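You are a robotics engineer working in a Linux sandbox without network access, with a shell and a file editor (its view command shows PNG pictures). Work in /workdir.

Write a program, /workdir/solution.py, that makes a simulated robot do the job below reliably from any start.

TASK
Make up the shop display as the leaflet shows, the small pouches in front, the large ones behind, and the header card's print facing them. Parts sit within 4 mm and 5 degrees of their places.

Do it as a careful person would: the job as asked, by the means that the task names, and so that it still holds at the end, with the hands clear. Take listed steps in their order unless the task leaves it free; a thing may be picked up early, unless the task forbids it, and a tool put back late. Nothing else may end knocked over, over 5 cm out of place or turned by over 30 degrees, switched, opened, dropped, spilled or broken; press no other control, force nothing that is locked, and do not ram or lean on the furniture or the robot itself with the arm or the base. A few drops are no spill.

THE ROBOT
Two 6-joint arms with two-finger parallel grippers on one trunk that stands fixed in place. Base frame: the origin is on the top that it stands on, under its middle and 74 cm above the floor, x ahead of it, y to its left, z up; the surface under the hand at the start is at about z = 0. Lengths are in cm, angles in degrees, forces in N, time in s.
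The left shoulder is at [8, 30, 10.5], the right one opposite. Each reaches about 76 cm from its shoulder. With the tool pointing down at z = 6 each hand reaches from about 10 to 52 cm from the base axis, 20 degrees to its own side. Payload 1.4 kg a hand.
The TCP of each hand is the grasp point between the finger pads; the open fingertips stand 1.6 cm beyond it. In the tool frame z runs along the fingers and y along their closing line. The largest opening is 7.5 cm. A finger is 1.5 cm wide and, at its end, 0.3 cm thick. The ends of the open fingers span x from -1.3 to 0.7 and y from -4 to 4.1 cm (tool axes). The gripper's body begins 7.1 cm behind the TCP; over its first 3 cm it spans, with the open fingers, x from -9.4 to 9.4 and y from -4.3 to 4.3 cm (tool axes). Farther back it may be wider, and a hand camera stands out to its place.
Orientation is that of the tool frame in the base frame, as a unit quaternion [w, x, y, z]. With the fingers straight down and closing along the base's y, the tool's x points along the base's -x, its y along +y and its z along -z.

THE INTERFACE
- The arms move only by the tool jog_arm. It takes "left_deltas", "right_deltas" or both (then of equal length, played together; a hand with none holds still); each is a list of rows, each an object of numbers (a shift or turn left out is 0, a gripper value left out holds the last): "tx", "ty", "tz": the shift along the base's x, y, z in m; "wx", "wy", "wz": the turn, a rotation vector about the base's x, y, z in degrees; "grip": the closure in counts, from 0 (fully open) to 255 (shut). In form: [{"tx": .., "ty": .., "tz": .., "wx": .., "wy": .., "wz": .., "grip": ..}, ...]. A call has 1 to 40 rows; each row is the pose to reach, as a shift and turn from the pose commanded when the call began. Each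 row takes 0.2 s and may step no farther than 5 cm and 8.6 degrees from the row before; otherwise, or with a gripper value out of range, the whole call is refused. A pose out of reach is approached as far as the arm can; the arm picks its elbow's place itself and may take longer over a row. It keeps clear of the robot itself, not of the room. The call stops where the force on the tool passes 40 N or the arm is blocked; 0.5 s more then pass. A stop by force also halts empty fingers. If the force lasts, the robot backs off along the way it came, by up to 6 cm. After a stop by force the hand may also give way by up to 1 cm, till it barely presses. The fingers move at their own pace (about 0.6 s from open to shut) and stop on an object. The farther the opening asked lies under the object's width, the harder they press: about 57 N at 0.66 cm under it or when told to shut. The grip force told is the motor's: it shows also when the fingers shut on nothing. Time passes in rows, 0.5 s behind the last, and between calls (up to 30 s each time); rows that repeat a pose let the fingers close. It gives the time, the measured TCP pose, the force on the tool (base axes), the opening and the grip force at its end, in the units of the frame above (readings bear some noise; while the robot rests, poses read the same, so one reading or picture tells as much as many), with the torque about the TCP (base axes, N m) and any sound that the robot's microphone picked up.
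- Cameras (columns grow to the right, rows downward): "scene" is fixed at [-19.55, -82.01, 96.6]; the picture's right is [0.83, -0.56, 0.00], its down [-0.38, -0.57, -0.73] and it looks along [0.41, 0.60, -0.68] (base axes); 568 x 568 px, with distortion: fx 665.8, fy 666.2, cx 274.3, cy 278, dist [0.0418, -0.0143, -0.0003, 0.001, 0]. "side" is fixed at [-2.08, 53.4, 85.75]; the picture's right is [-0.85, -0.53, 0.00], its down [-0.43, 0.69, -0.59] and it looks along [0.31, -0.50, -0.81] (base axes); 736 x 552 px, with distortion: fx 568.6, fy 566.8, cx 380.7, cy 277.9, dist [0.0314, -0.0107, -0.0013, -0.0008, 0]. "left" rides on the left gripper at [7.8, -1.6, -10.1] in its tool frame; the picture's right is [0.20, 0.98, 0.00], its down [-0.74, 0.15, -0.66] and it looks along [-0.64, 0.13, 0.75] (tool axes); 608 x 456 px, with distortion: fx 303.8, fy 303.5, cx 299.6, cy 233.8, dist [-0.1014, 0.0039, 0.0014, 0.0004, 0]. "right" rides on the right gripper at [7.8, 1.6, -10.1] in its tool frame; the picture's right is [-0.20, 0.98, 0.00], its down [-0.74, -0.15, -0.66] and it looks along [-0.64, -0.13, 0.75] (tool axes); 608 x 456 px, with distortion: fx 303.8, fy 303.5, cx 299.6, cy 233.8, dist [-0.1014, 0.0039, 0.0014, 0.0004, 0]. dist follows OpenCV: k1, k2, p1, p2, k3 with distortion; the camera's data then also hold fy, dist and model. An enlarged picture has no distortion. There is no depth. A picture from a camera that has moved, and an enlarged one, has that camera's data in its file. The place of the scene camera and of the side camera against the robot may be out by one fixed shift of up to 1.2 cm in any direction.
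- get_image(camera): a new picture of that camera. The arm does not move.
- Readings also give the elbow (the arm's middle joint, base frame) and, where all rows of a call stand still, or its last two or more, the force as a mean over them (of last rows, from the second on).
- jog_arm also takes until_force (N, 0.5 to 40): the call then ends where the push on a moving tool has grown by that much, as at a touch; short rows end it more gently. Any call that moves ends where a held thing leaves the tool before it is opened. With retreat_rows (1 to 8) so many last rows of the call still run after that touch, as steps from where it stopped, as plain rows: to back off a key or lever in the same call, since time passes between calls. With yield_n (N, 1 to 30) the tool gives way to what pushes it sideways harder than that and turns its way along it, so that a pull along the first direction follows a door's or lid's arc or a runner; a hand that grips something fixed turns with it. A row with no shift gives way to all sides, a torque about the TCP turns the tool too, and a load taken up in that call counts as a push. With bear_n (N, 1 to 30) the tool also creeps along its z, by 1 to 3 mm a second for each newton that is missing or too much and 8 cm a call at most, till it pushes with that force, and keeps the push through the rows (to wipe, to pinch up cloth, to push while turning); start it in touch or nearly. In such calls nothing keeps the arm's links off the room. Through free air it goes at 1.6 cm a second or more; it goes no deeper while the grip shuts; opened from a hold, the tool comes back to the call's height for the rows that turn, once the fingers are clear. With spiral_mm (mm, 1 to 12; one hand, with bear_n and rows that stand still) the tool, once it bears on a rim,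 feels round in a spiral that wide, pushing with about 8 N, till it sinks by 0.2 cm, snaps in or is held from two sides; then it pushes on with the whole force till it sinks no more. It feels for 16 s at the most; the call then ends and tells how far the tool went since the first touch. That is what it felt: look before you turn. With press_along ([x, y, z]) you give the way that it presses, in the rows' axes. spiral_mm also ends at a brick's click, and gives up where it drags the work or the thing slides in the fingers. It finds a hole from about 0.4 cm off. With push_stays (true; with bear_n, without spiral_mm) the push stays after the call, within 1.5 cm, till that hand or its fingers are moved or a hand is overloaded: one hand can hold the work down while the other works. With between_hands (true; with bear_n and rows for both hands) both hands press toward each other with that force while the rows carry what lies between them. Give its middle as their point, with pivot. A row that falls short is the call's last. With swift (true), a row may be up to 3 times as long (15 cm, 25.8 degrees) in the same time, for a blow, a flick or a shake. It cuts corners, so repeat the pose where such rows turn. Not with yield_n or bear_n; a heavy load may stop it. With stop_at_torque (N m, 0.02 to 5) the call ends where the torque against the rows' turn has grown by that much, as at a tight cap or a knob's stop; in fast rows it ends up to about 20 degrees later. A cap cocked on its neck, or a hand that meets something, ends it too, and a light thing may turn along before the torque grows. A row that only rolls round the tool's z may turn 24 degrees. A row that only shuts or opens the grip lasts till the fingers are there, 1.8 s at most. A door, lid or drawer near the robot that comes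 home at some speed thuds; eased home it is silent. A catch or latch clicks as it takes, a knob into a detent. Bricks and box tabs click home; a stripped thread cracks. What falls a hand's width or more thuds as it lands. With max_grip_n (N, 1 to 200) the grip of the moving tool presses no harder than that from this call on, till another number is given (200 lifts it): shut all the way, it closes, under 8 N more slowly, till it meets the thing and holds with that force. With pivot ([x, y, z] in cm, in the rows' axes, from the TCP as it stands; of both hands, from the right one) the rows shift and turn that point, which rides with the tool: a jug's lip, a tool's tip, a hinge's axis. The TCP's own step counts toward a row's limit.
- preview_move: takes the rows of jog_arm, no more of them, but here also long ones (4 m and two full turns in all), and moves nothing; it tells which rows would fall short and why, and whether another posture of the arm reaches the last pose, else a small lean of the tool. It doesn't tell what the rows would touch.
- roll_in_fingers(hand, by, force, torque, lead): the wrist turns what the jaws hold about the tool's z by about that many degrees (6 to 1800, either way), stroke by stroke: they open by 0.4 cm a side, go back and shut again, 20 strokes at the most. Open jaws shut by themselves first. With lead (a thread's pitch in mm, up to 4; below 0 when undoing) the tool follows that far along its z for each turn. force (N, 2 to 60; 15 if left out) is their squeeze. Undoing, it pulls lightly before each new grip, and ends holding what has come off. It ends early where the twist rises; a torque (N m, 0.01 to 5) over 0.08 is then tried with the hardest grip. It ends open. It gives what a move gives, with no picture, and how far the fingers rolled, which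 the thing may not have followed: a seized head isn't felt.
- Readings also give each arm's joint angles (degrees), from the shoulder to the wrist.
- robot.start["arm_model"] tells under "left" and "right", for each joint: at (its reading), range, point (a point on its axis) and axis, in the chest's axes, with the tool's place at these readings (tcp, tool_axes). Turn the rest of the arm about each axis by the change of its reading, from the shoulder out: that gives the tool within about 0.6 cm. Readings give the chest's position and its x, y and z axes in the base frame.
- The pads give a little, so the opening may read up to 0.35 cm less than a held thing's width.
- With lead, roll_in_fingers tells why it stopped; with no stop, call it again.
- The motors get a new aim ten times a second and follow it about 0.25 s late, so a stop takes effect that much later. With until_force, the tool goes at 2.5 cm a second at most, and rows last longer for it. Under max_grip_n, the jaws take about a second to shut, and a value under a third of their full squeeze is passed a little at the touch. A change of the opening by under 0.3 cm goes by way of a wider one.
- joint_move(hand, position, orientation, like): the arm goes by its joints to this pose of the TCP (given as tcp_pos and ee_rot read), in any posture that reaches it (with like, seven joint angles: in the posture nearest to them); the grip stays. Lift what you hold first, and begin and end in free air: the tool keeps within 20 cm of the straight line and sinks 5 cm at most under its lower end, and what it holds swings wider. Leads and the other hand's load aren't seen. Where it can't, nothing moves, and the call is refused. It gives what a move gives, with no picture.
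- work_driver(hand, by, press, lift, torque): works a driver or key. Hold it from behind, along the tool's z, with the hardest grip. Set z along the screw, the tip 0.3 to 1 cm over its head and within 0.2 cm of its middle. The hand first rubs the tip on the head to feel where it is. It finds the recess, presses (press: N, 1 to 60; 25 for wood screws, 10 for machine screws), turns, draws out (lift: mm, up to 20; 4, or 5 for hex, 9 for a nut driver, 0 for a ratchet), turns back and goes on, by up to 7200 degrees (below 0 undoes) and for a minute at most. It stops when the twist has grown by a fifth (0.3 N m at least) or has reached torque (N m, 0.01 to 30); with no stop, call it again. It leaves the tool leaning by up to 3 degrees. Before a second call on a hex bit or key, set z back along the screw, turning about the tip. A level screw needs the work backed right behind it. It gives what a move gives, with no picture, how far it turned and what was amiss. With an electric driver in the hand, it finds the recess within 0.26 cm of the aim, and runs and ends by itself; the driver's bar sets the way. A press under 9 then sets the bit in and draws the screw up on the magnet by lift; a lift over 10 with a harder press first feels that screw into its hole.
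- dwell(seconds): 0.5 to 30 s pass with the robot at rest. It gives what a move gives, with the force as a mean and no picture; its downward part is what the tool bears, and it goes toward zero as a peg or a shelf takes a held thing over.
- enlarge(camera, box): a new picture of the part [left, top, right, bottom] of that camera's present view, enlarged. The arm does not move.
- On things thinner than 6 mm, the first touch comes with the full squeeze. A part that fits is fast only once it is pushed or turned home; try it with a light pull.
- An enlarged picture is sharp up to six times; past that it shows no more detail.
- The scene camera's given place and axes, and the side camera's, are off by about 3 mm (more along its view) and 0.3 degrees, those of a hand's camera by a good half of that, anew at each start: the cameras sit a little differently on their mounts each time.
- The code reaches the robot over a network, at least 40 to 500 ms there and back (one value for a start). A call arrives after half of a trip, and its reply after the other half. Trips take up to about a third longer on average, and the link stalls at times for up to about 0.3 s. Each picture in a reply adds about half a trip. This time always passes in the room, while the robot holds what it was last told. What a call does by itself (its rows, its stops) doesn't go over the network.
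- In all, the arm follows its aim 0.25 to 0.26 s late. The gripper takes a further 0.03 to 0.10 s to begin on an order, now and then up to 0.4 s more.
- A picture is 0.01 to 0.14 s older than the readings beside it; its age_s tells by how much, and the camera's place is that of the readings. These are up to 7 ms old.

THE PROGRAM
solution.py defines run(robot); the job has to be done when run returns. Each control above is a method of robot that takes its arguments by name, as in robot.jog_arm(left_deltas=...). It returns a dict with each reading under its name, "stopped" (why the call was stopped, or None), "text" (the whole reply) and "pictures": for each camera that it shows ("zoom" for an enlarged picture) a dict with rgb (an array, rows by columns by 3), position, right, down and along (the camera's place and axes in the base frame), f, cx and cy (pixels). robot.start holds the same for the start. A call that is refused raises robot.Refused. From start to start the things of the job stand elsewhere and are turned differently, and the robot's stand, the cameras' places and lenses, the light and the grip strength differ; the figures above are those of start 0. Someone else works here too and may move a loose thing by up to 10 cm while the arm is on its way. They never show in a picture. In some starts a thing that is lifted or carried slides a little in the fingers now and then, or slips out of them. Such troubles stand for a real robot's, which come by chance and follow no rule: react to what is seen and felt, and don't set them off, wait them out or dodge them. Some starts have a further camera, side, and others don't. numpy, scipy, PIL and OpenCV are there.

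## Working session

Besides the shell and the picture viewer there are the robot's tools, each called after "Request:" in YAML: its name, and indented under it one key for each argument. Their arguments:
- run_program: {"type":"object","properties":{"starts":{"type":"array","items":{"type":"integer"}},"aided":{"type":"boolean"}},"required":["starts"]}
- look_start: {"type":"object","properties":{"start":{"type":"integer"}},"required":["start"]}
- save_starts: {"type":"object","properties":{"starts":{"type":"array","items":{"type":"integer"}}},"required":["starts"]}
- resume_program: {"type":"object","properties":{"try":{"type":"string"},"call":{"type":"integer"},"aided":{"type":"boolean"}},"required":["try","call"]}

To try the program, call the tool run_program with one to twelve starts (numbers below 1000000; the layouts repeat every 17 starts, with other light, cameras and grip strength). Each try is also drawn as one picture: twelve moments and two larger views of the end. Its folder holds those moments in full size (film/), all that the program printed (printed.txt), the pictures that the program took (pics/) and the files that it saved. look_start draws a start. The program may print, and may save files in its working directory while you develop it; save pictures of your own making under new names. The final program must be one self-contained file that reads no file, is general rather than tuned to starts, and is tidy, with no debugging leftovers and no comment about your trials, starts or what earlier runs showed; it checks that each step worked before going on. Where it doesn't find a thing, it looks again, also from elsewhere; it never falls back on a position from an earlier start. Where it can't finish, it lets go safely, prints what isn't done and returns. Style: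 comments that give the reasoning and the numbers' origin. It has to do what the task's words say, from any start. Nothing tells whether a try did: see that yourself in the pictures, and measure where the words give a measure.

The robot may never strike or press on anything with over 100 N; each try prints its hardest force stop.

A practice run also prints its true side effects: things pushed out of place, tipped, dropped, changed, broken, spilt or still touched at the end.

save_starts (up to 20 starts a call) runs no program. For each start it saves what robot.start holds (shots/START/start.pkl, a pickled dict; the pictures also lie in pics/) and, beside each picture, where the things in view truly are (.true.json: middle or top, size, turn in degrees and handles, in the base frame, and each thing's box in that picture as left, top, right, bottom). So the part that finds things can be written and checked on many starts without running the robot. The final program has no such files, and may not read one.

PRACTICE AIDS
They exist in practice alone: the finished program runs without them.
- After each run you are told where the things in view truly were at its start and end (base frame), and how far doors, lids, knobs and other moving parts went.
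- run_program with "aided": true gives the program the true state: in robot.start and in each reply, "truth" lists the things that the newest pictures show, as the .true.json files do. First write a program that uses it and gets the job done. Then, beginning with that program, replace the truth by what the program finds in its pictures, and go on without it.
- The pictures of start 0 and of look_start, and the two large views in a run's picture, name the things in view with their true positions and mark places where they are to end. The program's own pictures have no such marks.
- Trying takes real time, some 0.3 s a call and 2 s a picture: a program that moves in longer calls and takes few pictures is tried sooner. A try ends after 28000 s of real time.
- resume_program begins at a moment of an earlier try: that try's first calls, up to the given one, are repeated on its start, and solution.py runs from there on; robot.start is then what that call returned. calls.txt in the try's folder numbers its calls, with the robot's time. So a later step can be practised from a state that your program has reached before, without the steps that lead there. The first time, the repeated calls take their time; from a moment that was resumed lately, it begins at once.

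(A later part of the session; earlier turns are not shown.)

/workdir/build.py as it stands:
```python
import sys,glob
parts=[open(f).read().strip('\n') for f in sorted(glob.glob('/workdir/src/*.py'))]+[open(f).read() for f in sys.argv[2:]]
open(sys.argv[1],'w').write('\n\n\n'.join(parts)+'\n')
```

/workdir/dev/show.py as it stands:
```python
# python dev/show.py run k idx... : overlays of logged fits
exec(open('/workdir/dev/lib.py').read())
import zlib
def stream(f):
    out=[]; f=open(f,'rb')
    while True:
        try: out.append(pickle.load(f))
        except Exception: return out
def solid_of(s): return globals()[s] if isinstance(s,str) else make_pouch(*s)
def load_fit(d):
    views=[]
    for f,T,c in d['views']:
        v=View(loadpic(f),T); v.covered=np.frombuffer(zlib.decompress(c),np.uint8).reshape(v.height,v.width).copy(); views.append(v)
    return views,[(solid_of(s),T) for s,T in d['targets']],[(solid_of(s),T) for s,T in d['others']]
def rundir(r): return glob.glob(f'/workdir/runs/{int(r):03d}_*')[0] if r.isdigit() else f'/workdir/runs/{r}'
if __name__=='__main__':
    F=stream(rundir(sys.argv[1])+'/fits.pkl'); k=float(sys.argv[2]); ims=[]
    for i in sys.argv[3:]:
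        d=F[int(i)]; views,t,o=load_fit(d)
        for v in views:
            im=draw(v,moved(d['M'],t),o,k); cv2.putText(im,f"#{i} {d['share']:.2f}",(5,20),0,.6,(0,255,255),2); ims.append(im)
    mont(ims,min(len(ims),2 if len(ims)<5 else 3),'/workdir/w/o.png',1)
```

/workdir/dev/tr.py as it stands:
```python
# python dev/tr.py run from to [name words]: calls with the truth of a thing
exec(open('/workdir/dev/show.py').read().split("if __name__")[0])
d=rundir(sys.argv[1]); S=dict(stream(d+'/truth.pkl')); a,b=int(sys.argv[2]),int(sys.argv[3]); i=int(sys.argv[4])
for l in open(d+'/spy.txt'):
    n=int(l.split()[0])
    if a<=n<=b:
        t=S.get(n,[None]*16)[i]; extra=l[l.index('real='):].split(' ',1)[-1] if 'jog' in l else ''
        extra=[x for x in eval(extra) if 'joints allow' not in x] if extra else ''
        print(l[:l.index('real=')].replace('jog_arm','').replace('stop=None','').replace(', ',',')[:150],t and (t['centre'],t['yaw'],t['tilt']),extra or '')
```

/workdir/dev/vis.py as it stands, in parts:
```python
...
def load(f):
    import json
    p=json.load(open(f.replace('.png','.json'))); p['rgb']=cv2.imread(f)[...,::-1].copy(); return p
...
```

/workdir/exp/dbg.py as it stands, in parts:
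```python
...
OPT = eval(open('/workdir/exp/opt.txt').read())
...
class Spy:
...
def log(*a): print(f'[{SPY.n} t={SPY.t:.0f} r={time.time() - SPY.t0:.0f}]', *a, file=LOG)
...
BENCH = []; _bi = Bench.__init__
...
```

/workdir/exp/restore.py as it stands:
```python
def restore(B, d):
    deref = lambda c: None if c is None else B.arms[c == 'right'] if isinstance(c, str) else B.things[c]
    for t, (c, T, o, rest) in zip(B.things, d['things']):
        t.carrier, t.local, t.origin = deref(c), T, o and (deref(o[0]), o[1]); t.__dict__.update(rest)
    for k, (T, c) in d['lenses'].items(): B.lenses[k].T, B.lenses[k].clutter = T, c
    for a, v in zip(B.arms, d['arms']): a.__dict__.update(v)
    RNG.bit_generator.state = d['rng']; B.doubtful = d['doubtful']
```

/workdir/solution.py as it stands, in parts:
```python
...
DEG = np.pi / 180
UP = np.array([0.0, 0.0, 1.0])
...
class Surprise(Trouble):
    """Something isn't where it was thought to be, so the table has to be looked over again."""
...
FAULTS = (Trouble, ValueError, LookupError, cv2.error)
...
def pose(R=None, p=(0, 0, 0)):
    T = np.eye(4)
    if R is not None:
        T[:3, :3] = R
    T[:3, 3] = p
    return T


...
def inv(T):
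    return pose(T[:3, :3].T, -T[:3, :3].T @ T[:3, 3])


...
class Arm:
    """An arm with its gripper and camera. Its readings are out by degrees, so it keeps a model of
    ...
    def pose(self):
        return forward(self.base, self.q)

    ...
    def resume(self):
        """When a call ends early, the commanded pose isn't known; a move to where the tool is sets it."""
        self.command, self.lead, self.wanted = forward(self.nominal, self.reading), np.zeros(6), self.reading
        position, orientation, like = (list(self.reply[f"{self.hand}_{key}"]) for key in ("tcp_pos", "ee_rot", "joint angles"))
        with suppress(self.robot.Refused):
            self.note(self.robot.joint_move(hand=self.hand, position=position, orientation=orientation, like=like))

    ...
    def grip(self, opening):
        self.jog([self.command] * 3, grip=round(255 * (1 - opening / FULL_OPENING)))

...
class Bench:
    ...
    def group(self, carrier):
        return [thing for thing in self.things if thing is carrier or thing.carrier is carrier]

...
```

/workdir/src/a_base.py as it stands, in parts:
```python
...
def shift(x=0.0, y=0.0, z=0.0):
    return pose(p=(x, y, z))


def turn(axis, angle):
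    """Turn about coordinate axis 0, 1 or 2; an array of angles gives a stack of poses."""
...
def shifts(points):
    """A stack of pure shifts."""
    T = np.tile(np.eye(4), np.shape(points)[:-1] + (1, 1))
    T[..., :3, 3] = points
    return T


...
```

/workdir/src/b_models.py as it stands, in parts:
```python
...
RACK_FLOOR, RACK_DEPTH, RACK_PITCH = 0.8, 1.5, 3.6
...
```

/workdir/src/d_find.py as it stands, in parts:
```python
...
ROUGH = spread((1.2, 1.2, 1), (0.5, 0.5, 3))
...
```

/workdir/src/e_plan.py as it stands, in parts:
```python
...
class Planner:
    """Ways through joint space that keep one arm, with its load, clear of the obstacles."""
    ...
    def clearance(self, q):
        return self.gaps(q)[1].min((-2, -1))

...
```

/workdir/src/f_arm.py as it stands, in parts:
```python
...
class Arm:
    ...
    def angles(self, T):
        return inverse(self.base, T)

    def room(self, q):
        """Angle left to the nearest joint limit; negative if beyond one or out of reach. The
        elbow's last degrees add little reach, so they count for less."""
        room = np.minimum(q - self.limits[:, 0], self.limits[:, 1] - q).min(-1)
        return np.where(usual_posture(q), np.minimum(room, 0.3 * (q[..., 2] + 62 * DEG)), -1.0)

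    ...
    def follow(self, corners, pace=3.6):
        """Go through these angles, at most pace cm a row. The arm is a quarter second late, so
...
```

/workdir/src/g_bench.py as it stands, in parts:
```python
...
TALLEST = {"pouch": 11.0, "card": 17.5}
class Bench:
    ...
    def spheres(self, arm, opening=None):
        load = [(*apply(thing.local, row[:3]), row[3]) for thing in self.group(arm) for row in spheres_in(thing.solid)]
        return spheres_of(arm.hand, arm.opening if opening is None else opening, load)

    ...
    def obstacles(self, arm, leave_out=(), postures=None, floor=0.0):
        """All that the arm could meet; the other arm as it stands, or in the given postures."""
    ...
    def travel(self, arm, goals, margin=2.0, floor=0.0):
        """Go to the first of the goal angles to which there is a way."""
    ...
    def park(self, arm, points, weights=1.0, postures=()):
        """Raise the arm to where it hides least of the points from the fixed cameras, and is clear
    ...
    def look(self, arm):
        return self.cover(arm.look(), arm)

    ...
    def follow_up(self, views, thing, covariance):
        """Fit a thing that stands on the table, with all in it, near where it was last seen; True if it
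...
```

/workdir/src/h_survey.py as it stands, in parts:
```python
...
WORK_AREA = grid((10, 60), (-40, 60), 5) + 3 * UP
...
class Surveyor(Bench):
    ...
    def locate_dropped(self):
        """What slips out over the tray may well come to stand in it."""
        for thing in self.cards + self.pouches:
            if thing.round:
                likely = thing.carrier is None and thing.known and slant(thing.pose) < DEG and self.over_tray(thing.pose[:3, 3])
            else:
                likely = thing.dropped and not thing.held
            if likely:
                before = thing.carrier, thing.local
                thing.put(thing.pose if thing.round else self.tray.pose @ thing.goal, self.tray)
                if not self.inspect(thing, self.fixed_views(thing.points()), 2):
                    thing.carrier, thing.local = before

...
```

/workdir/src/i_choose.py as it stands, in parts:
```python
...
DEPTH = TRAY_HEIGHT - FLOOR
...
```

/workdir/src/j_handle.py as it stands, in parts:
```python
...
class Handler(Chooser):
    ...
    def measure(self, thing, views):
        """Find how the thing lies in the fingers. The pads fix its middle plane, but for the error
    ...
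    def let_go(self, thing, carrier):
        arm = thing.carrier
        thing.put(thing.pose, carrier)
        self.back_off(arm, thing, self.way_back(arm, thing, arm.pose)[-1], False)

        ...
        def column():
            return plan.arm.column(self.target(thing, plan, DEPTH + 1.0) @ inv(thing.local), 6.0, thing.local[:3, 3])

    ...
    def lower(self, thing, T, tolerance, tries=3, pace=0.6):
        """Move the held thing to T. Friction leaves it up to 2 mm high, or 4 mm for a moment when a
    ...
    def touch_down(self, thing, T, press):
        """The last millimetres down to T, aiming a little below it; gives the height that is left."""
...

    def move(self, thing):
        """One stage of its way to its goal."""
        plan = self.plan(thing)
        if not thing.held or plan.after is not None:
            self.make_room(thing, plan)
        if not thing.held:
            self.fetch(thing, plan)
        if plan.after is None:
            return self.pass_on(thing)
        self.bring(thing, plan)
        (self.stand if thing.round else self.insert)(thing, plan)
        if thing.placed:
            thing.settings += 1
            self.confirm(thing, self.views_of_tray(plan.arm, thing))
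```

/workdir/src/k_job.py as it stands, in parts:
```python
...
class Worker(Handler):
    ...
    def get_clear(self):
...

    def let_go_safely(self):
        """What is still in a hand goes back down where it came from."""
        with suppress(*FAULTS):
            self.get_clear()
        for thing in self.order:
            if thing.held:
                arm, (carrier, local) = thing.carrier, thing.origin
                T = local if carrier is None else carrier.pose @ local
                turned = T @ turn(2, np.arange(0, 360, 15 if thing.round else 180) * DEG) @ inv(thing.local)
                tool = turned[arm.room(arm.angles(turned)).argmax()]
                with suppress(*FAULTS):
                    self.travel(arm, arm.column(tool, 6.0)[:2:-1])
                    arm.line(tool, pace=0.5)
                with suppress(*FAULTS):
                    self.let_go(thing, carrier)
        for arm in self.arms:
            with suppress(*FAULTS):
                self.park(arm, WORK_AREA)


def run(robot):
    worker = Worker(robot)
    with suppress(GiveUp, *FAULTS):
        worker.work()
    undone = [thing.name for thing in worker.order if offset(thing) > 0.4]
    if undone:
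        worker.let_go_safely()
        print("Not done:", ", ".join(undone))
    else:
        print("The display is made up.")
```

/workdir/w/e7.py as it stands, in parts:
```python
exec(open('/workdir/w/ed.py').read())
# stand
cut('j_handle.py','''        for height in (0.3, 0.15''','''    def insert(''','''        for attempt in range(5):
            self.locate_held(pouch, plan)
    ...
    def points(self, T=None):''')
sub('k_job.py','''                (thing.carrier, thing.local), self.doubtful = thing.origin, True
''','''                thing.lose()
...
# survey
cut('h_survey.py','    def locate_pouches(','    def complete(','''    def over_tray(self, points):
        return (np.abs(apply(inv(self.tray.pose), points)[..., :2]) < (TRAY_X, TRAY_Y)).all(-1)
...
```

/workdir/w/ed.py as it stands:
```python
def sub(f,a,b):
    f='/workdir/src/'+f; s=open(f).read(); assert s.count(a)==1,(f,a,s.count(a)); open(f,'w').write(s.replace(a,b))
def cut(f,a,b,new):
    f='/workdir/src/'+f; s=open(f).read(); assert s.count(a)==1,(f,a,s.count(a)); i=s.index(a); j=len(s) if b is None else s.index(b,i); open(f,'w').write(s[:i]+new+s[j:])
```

```bash
cd /workdir && cp -r src w/src_bak7 && cat > w/e1.py <<'EOF'
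exec(open('/workdir/w/ed.py').read())
cut('k_job.py','    def let_go_safely(self):','def run(robot):','''    def let_go_safely(self):
        """What is still in a hand goes back where it came from, or else straight down."""
        for thing, step in itertools.product(self.order, (self.put_back, self.put_back, self.put_down)):
            with suppress(*FAULTS):
                if thing.held:
                    self.get_clear()
            with suppress(*FAULTS):
                if thing.held:
                    step(thing)
        for step in (self.lift, lambda arm: self.park(arm, WORK_AREA)):
            for arm in self.arms:
                with suppress(*FAULTS):
                    step(arm)


''')
sub('j_handle.py','''    def move(self, thing):
''','''    def put_back(self, thing):
        def target(height):
            return shift(z=height) @ (local if carrier is None else carrier.pose @ local) @ ways

        arm, (carrier, local) = thing.carrier, thing.origin
        ways = turn(2, np.arange(0, 360, 15 if thing.round else 180) * DEG)
        ways = ways[arm.room(arm.angles(target(0) @ inv(thing.local))).argmax()]
        self.travel(arm, arm.column(target(DEPTH + 1) @ inv(thing.local), 6.0)[::-2], floor=TALLEST["pouch"])
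        view = self.look(arm)
        if carrier:
            self.follow_up([view], carrier, ROUGH)
        self.measure(thing, [view])
        for height in (DEPTH + 1, RACK_DEPTH + 0.7, 0.4):
            self.lower(thing, target(height), 0.12)
        self.touch_down(thing, target(0), 0.2)
        self.let_go(thing, carrier)

    def put_down(self, thing):
        """Let it go as low as it gets from here."""
        arm = thing.carrier
        q = arm.angles(shifts(np.outer(np.arange(0, 60, 0.3), -UP)) @ arm.pose)
        clear = (arm.room(q) > -DEG) & (Planner(arm, self.spheres(arm), self.obstacles(arm)).clearance(q) > 0)
        arm.follow([arm.q, *q[clear[1:].argmin()::-5][::-1]], 1.5)
        self.let_go(thing, None)

    def move(self, thing):
''')
sub('h_survey.py','likely = thing.dropped and not thing.held','likely = thing.dropped and thing.carrier is self.rack')
EOF
python w/e1.py && python build.py w/clean.py && python -m pyflakes w/clean.py 2>&1 | head; (time python dev/dry2.py 3) 2>&1 | tail -20
```

```text
python3.13: No module named pyflakes
3 L0:2.2 L8:0.4 L0:0.0 L0:0.0 L0:0.0 R8:3.6> L0:2.0 R8:3.6> L0:2.0 L0:2.0 L0:2.0 R32:2.4 L10:0.3 R24:1.0 R16:0.7 R32:1.7 R40:3.3 R16:0.9 R8:0.6 L30:0.4(2,14) calls 439 rows 2929 pics 268 96s []

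real	1m38.677s
user	1m29.365s
sys	0m8.968s
```

```bash
cd /workdir && (time python dev/s1.py 200 201 202 203 scene) 2>&1 | tail -20; cat dev/g1.py | head -40
```

```text
200 tray 0.6/0 rack 0.3/0 lean -3 pouches 0.4 0.2 0.3 0.2 0.4 0.2 0.4 0.4 0.1 unknown 0 9s
201 tray 0.7/-0 rack 0.2/1 lean -3 pouches - 0.3 0.2 0.1 - 0.2 0.5 0.3 0.3 unknown 2 9s
202 tray 0.2/-0 rack 0.2/0 lean -3 pouches 0.1 0.0 0.2 0.2 - 0.0 - 0.0 0.1 unknown 4 11s
203 tray 2.2/-0 rack 0.7/0 lean -3 pouches - 0.3 - - 0.4 - - 0.5 0.2 unknown 7 11s

real	0m40.641s
user	0m39.698s
sys	0m0.864s
exec(open('/workdir/dev/lib.py').read())
leaf=pickle.load(open('w/leaf.pkl','rb'))
class Fake:
    def __init__(s,n): s.start=pickle.load(open(f'/workdir/shots/{n}/start.pkl','rb'))
def setup(s):
    H=Handler(Fake(s)); tr=json.load(open(f'shots/{s}/pics/000_scene.true.json'))['things']; tray,rack,pouches=true_things(tr)
    H.tray.put(tray); H.rack.put(rack); H.leaflet.put(leaf[s])
    views=[H.cover(View(H.robot.start['pictures'][c])) for c in H.lenses]
    for p,(so,T) in zip(H.pouches,pouches): p.put(T)
    sv=Survey(views); rest=H.pouches[9:]
    for p,(g,x) in zip(rest,find_pouches(sv,sv.layer(H.but(rest)),TABLE_PLACES['pouch'],[p.solid for p in rest])):
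        p.put(shift(*x))
        if g<20: print('weak',p.name,g,x)
    return H
if __name__=='__main__':
  for s in map(int,sys.argv[1:]):
    H=setup(s); out=[]; t=time.time()
    for th in H.cards[3:5]+H.cards[:3]+H.pouches+H.cards[5:]:
        for k in range(3):
            try: p=H.plan(th)
            except Trouble as e: out.append('XXXX'); th.put(H.tray.pose@th.goal,H.tray); break
            tilt=np.arctan2(abs(p.grip[0,2]),-p.grip[2,2])/DEG
            out.append(f'{p.arm.hand[0].upper()}{tilt:.0f}:{p.cost:.1f}'+('>' if p.place is not None else '')+(f'({p.grip[0,3]:.0f},{p.grip[2,3]:.0f})' if th.solid is HEADER else ''))
            th.put(H.target(th,p),H.tray if p.place is None else None)
            if p.place is None: break
    print(s,' '.join(out),f'{time.time()-t:.0f}s')
```

```bash
cd /workdir && cat w/L.sh; grep -n '!!' runs/022_start126/log.txt; grep -n "left the tool" runs/0*/spy.txt | cut -c1-400; ls runs | tail -40 | tr '\n' ' '; du -sh runs; df -h /workdir | tail -1
```

```text
L () 
{ 
    awk -v a=$2 -v b=$3 '{n=substr($1,2)+0} n>=a&&n<=b' runs/$1/log.txt | sed -E 's/ t=[0-9]+ r=[0-9]+//; s/ +/ /g; s/<[a-z_]*<g//; s/ sd=.*//' | cut -c1-190
}
T () 
{ 
    python dev/tr.py $@ | sed -E 's/ t=[0-9.]+ +/ /; s/ op=.* gf=[0-9.]+ +/ /' | grep -v -E 'get_image|enlarge' | cut -c1-150
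}
404:[345 t=526 r=1261] !! glance Surprise('something has been moved') 
531:[441 t=692 r=1518] !! glance Surprise('something has been moved') 
553:[457 t=748 r=1627] !! glance Surprise('something has been moved') 
782:[647 t=1051 r=2054] !! glance Surprise('something has been moved') 
881:[721 t=1194 r=2324] !! fetch Surprise('the left arm stopped in row 17 (left hand): the held thing left the tool; the commanded pose is now the measured one') 
1023:[812 t=1389 r=2781] !! pass_on Trouble("the hands can't pass on the header card") 
1031:[815 t=1415 r=2838] !! pass_on Trouble("the hands can't pass on the header card") 
runs/022_start126/spy.txt:720:720 t=1192.8 jog_arm left rows=17  tcp=[34.85, -4.68, 20.68] F=[0.7, 0.5, -0.5] M=[0.03, 0.01, 0.04] op=0.0 gf=26.1 stop=stopped in row 17 (left hand): the held thing left the tool; the commanded pose is now the measured one real=4.8 ["left joints allow a turn about the tool's z of: [120.0, -110.0]", 'heard: thud', 'stopped in row 17 (left hand): the held thing left t
011_start4 011_start8 012_start0 013_start0 014_start0 015_start1 015_start2 016_start3 017_start1 017_start2 017_start4 017_start5 017_start6 017_start8 018_start8 019_start0 020_start100 020_start101 020_start102 020_start103 020_start104 020_start105 020_start106 020_start107 020_start108 020_start109 020_start110 020_start111 022_start105 022_start112 022_start113 022_start114 022_start115 022_start116 022_start118 022_start121 022_start122 022_start123 022_start126 022_start127 6.4G	runs
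/dev/vda        252G  8.2G   73G  11% /
```

```bash
cd /workdir && . w/L.sh; L 022_start126 708 745; grep -n '!!' runs/02[02]_start*/log.txt | sed -E 's/runs\///; s/log.txt:[0-9]+://' | cut -c1-170
```

```text
[709] fit#551 fitted<follow_up<views_of_tray TRAY views=1 share=0.82 worst=0.78 n=429 x=[ 0.02 -0.01 0.16 0.15 -0.16 -0. ]
[709] fit#552 inspect (10.7, 5) views=1 share=0.86 worst=0.77 n=65 x=[-0.01 -0.06 -0. 0.01 -0.01 -0. ]
[709] fit#553 inspect (10.7, 5) views=1 share=0.87 worst=0.78 n=65 x=[ 0.15 -0.07 0.01 0.01 -1.03 -0. ]
[709] OFFSET large orange pouch 0.07 [ 0.01 0.07 -0. ]
[709] CHECKPOINT 709
[709] === MOVE large red pouch
[709] > move large red pouch
[709] > plan large red pouch
[709] > make_room large red pouch Plan(0.8 left grip=[0. 0. 8.7] 16 + [315. 0.] [30. 0.] None)
[709] > give_way right 1.50
[709] > fetch large red pouch Plan(0.8 left grip=[0. 0. 8.7] 16 + [315. 0.] [30. 0.] None)
[711] > glance
[713] news 4
[714] fit#554 sight (7.1, 6) views=1 share=0.35 worst=0.31 n=19 x=[-0.22 -0.15 0. 0.03 -0.01 -0. ]
[714] fit#555 sight (8.9, 6) views=1 share=0.35 worst=0.36 n=21 x=[ 0.59 -0.82 0.07 0.09 0.05 0. ]
[714] fit#556 sight (10.7, 6) views=1 share=0.97 worst=0.88 n=58 x=[-0.22 -0.14 -0. -0.13 -0.18 -0. ]
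[716] settle 1 [0.03 0.11 0.02 0.03 0.12 0.02] F [-0.5, 1.2, -0.5]
[717] settle 0 [0.02 0.08 0.11 0.01 0.07 0.1 ] F [-3.1, 4.3, -3.6]
[717] settle 0 [0.02 0.08 0.11 0.01 0.07 0.1 ] F [-3.1, 4.3, -3.6]
[719] > give_way right 0.30
[720] STOPPED stopped in row 17 (left hand): the held thing left the tool; the commanded pose is now the measured one
[721] !! fetch Surprise('the left arm stopped in row 17 (left hand): the held thing left the tool; the commanded pose is now the measured one') 
[721] > get_clear
[724] > survey
[726] > overview
[730] > locate_leaflet 
[730] > locate_tray 
[732] fit#567 register TRAY views=1 share=0.89 worst=0.86 n=1163 x=[ 0.06 0.02 -0.06 -0.03 0.02 -0.02]
[732] fit#568 register TRAY views=1 share=0.94 worst=0.92 n=1325 x=[ 0.01 -0.02 0.08 0.02 0.03 -0. ]
[732] > locate_rack 
[732] > locate_pouches 
[732] news 0
[732] > complete 
[732] CHECKPOINT 732
[732] === MOVE large red pouch
[732] > move large red pouch
[732] > plan large red pouch
[732] > make_room large red pouch Plan(1.1 left grip=[0. 0. 8.7] 24 + [315. 0.] [30. 0.] None)
[732] > give_way right 1.50
[732] > fetch large red pouch Plan(1.1 left grip=[0. 0. 8.7] 24 + [315. 0.] [30. 0.] None)
[734] > glance
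[736] news 0
[737] fit#589 sight (7.1, 6) views=1 share=0.34 worst=0.32 n=20 x=[-0.09 -0.25 0.01 0.02 -0.04 -0. ]
[737] fit#590 sight (8.9, 6) views=1 share=0.38 worst=0.33 n=23 x=[-0.08 -0.27 -0.03 0.01 -0.08 -0. ]
[737] fit#591 sight (10.7, 6) views=1 share=0.94 worst=0.84 n=61 x=[-0.1 -0.24 0.03 -0.11 -0.16 -0. ]
[738] settle 0 [ 0.1 0.02 -0.02 0.11 0.02 -0.01] F [1.6, -2.0, 0.7]
[739] settle 0 [ 0.07 0.01 -0.13 0.09 -0. -0.12] F [2.1, -2.1, 1.2]
[739] settle 0 [ 0.07 0.01 -0.13 0.09 -0. -0.12] F [2.1, -2.1, 1.2]
[741] > give_way right 0.30
[742] > bring large red pouch Plan(1.1 left grip=[0. 0. 8.7] 24 + [315. 0.] [30. 0.] None)
[744] > stand large red pouch Plan(1.1 left grip=[0. 0. 8.7] 24 + [315. 0.] [30. 0.] None)
[745] fit#592 fitted<follow_up<views_of_tray TRAY views=1 share=0.87 worst=0.86 n=334 x=[ 0.18 0.17 0.02 0.05 0.08 -0.05]
[745] fit#593 fitted<measure<measure (10.7, 6) views=1 share=0.93 worst=0.84 n=65 x=[ 0.02 0.02 0.08 0.02 0.08 -0. ]
[745] fit#594 fitted<measure<measure (10.7, 6) views=1 share=0.93 worst=0.84 n=65 x=[-0.02 0.03 0.12 -0.01 0.01 0. ]
[745] MEASURED large red pouch True [-0.04 0.03 -0.06 0.01 0.08 -0. ]
020_start101/[43 t=143 r=378] !! glance Surprise('something has been moved') 
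020_start101/[166 t=367 r=821] !! insert Trouble("the long divider 2 doesn't go in") 
020_start101/[253 t=495 r=1089] !! insert Trouble("the short divider 1 doesn't go in") 
020_start101/[306 t=570 r=1230] !! glance Surprise('something has been moved') 
020_start101/[656 t=1209 r=2205] !! fetch Trouble('the left arm fell short') 
020_start101/[659 t=1212 r=2209] !! get_clear Trouble('the left arm fell short') 
020_start101/[662 t=1216 r=2213] !! get_clear Trouble('the left arm fell short') 
020_start101/[665 t=1219 r=2216] !! get_clear Trouble('the left arm fell short') 
020_start101/[668 t=1222 r=2219] !! get_clear Trouble('the left arm fell short') 
020_start101/[671 t=1225 r=2222] !! get_clear Trouble('the left arm fell short') 
020_start101/[674 t=1228 r=2225] !! get_clear Trouble('the left arm fell short') 
020_start101/[895 t=1666 r=2887] !! fetch Surprise("the rack isn't where it was") 
020_start101/[911 t=1736 r=3018] !! fetch Surprise("the rack isn't where it was") 
020_start101/[927 t=1807 r=3162] !! fetch Surprise("the rack isn't where it was") 
020_start101/[942 t=1879 r=3274] !! fetch Surprise("the rack isn't where it was") 
020_start101/[957 t=1949 r=3370] !! fetch Surprise("the rack isn't where it was") 
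020_start101/[974 t=2027 r=3479] !! fetch Surprise("the rack isn't where it was") 
020_start101/[991 t=2099 r=3570] !! fetch Surprise("the rack isn't where it was") 
020_start101/[1007 t=2167 r=3673] !! fetch Surprise("the rack isn't where it was") 
020_start102/[77 t=184 r=501] !! insert Trouble("the long divider 1 doesn't go in") 
020_start103/[193 t=345 r=789] !! insert Trouble("the short divider 1 doesn't go in") 
020_start103/[656 t=1050 r=1888] !! fetch Trouble("out of the left arm's reach") 
020_start104/[320 t=525 r=1185] !! fetch Trouble("out of the left arm's reach") 
020_start104/[855 t=1449 r=2533] !! fetch Trouble("out of the left arm's reach") 
020_start104/[857 t=1451 r=2603] !! plan Trouble('no hand can bring the header card to its place') 
020_start104/[859 t=1482 r=2699] !! plan Trouble('no hand can bring the header card to its place') 
020_start104/[874 t=1577 r=2834] !! fetch Trouble("out of the left arm's reach") 
020_start104/[876 t=1579 r=2885] !! plan Trouble('no hand can bring the header card to its place') 
020_start104/[878 t=1605 r=2931] !! plan Trouble('no hand can bring the header card to its place') 
020_start104/[893 t=1694 r=3069] !! fetch Trouble("out of the left arm's reach") 
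020_start104/[895 t=1696 r=3135] !! plan Trouble('no hand can bring the header card to its place') 
020_start105/[33 t=68 r=200] !! calibrate Surprise("the left hand's camera doesn't find the tray") 
020_start105/[65 t=119 r=372] !! calibrate Surprise("the left hand's camera doesn't find the tray") 
020_start105/[97 t=169 r=518] !! calibrate Surprise("the left hand's camera doesn't find the tray") 
020_start105/[129 t=220 r=644] !! calibrate Surprise("the left hand's camera doesn't find the tray") 
020_start105/[161 t=270 r=750] !! calibrate Surprise("the left hand's camera doesn't find the tray") 
020_start105/[193 t=320 r=878] !! calibrate Surprise("the left hand's camera doesn't find the tray") 
020_start105/[225 t=370 r=1013] !! calibrate Surprise("the left hand's camera doesn't find the tray") 
020_start105/[257 t=421 r=1134] !! calibrate Surprise("the left hand's camera doesn't find the tray") 
020_start106/[38 t=126 r=349] !! glance Surprise('something has been moved') 
020_start106/[129 t=307 r=716] !! fetch Surprise('the fingers missed the long divider 2') 
020_start106/[250 t=536 r=1170] !! glance Surprise('something has been moved') 
020_start107/[49 t=158 r=430] !! glance Surprise('something has been moved') 
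020_start107/[128 t=334 r=778] !! glance Surprise('something has been moved') 
020_start107/[847 t=1647 r=2770] !! insert Trouble("the header card doesn't go home") 
020_start109/[156 t=305 r=729] !! fetch Surprise('the fingers missed the short divider 1') 
020_start109/[179 t=364 r=859] !! fetch Surprise('the fingers missed the short divider 1') 
020_start109/[297 t=560 r=1270] !! glance Surprise('something has been moved') 
020_start109/[752 t=1368 r=2575] !! pass_on Trouble("the hands can't pass on the header card") 
020_start109/[755 t=1388 r=2635] !! pass_on Trouble("the hands can't pass on the header card") 
020_start110/[376 t=588 r=1312] !! glance Surprise('something has been moved') 
020_start110/[403 t=648 r=1456] !! stand Surprise("the tray isn't where it was") 
020_start111/[215 t=382 r=924] !! fetch Surprise("the rack isn't where it was") 
020_start111/[230 t=432 r=1042] !! fetch Surprise("the rack isn't where it was") 
022_start105/[665 t=1271 r=2009] !! stand Trouble("the large red pouch doesn't go in") 
022_start105/[759 t=1477 r=2333] !! fetch Surprise("the rack isn't where it was") 
022_start105/[777 t=1557 r=2570] !! fetch Surprise("the rack isn't where it was") 
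022_start105/[795 t=1635 r=2751] !! fetch Surprise("the rack isn't where it was") 
022_start115/[501 t=774 r=1620] !! fetch Surprise("the medium orange pouch isn't where it was") 
022_start115/[808 t=1274 r=2462] !! pass_on Trouble("the hands can't pass on the header card") 
022_start115/[811 t=1292 r=2515] !! pass_on Trouble("the hands can't pass on the header card") 
022_start115/[814 t=1310 r=2570] !! pass_on Trouble("the hands can't pass on the header card") 
022_start115/[822 t=1333 r=2683] !! pass_on Trouble("the hands can't pass on the header card") 
022_start115/[824 t=1377 r=2737] !! pass_on Trouble("the hands can't pass on the header card") 
022_start115/[826 t=1396 r=2766] !! pass_on Trouble("the hands can't pass on the header card") 
022_start115/[834 t=1413 r=2864] !! pass_on Trouble("the hands can't pass on the header card") 
022_start115/[836 t=1452 r=2907] !! pass_on Trouble("the hands can't pass on the header card") 
022_start116/[407 t=703 r=1426] !! fetch Surprise("the small green pouch isn't where it was") 
022_start116/[546 t=981 r=1822] !! stand Trouble("the medium blue pouch doesn't go in") 
022_start116/[598 t=1065 r=1925] !! fetch Surprise("the medium red pouch isn't where it was") 
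022_start116/[613 t=1116 r=2021] !! fetch Surprise("the medium red pouch isn't where it was") 
022_start116/[628 t=1170 r=2158] !! fetch Surprise("the medium red pouch isn't where it was") 
022_start116/[643 t=1213 r=2242] !! fetch Surprise("the medium red pouch isn't where it was") 
022_start116/[658 t=1260 r=2366] !! fetch Surprise("the medium red pouch isn't where it was") 
022_start116/[777 t=1487 r=2748] !! fetch Surprise("the large orange pouch isn't where it was") 
022_start116/[792 t=1538 r=2847] !! fetch Surprise("the large orange pouch isn't where it was") 
022_start118/[838 t=1352 r=2401] !! fetch Surprise('the hand has met something at the header card') 
022_start121/[337 t=547 r=1231] !! fetch Surprise('the fingers missed the small blue pouch') 
022_start122/[370 t=566 r=1330] !! fetch Trouble('the left arm fell short') 
022_start122/[386 t=582 r=1349] !! fetch Trouble('the left arm fell short') 
022_start123/[23 t=94 r=347] !! glance Surprise('something has been moved') 
022_start126/[345 t=526 r=1261] !! glance Surprise('something has been moved') 
022_start126/[441 t=692 r=1518] !! glance Surprise('something has been moved') 
022_start126/[457 t=748 r=1627] !! glance Surprise('something has been moved') 
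022_start126/[647 t=1051 r=2054] !! glance Surprise('something has been moved') 
022_start126/[721 t=1194 r=2324] !! fetch Surprise('the left arm stopped in row 17 (left hand): the held thing left the tool; the commanded pose is now the measured one')
022_start126/[812 t=1389 r=2781] !! pass_on Trouble("the hands can't pass on the header card") 
022_start126/[815 t=1415 r=2838] !! pass_on Trouble("the hands can't pass on the header card") 
```

```bash
cd /workdir && python -c "
import pickle,glob
print(pickle.load(open(glob.glob('runs/022_start126/ck/*.pkl')[0],'rb'))['start'])"; ls runs/022_start126 | head -20; cat dev/tt.py dev/ck.py
```

```text
/workdir/runs/022_start126/start.pkl
calls.txt
ck
film
film.png
fits.pkl
log.txt
my
pics
printed.txt
solution.py
spy.txt
start.pkl
truth.pkl
exec(open('/workdir/dev/show.py').read().split("if __name__")[0])
S=dict(stream(rundir(sys.argv[1])+'/truth.pkl'))
for n in sys.argv[2:]:
    print(n)
    for t in S[int(n)]: print('  ',t['name'],t['centre'],t['yaw'],t['tilt'])
exec(open('/workdir/dev/show.py').read().split("if __name__")[0])
exec(open('/workdir/exp/restore.py').read())
class Still:
    def __init__(s,start): s.start=start
def bench_at(r,n=None):
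    fs=sorted(glob.glob(rundir(r)+'/ck/*.pkl'),key=lambda f:int(os.path.basename(f)[:-4]))
    d=pickle.load(open(fs[-1] if n is None else rundir(r)+f'/ck/{n}.pkl','rb')); B=Worker(Still(pickle.load(open(d['start'],'rb')))); restore(B,d)
    return B
```

```bash
cd /workdir && cat >> exp/hooks.py <<'EOF'
# per-start practice options: OPT[start] = {'scene': 1, 'drop': (thing name, stage, share of the way)}
PER = OPT.get(int(os.getcwd().rsplit('start', 1)[-1]) if '_start' in os.getcwd() else -1, {})
_tag = Spy.tag
def tag(s, r):
    _tag(s, r)
    if PER.get('scene') and 'side' in r.get('pictures', {}): r['pictures'].pop('side')
Spy.tag = tag
_follow = Arm.follow
def follow(s, corners, pace=3.6):
    drop = PER.get('drop')
    if drop and BENCH and [t for t in BENCH[0].group(s) if t.name == drop[0][0]]:
        f, names = sys._getframe(1), []
        while f: names.append(f.f_code.co_name); f = f.f_back
        if drop[0][1] in names:
            _, _, share = drop.pop(0); c = np.array(corners)
            u = share * (len(c) - 1); i = min(int(u), len(c) - 2)
            _follow(s, [*c[:i + 1], c[i] + (u - i) * (c[i + 1] - c[i])], pace)
            log('PRACTICE DROP at', s.pose[:3, 3]); s.grip(min(s.opening + 1.5, 7.5)); s.grip(0); s.resume()
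            raise Surprise('practice drop')
    return _follow(s, corners, pace)
Arm.follow = follow
EOF
cat > exp/opt.txt <<'EOF'
{136: {'scene': 1}, 137: {'scene': 1}, 145: {'scene': 1},
 138: {'drop': [('small red pouch', 'bring', 0.5), ('large blue pouch', 'bring', 1.0)]},
 139: {'drop': [('medium orange pouch', 'bring', 0.75), ('large green pouch', 'lift', 1.0)]},
 140: {'drop': [('small blue pouch', 'bring', 1.0), ('large red pouch', 'bring', 0.3)]},
 141: {'drop': [('long divider 1', 'lift', 1.0)]},
 142: {'drop': [('short divider 2', 'bring', 0.6)]}}
EOF
python build.py solution.py exp/dbg.py && python -c "import ast;ast.parse(open('solution.py').read())"
```

```text
(no output)
```

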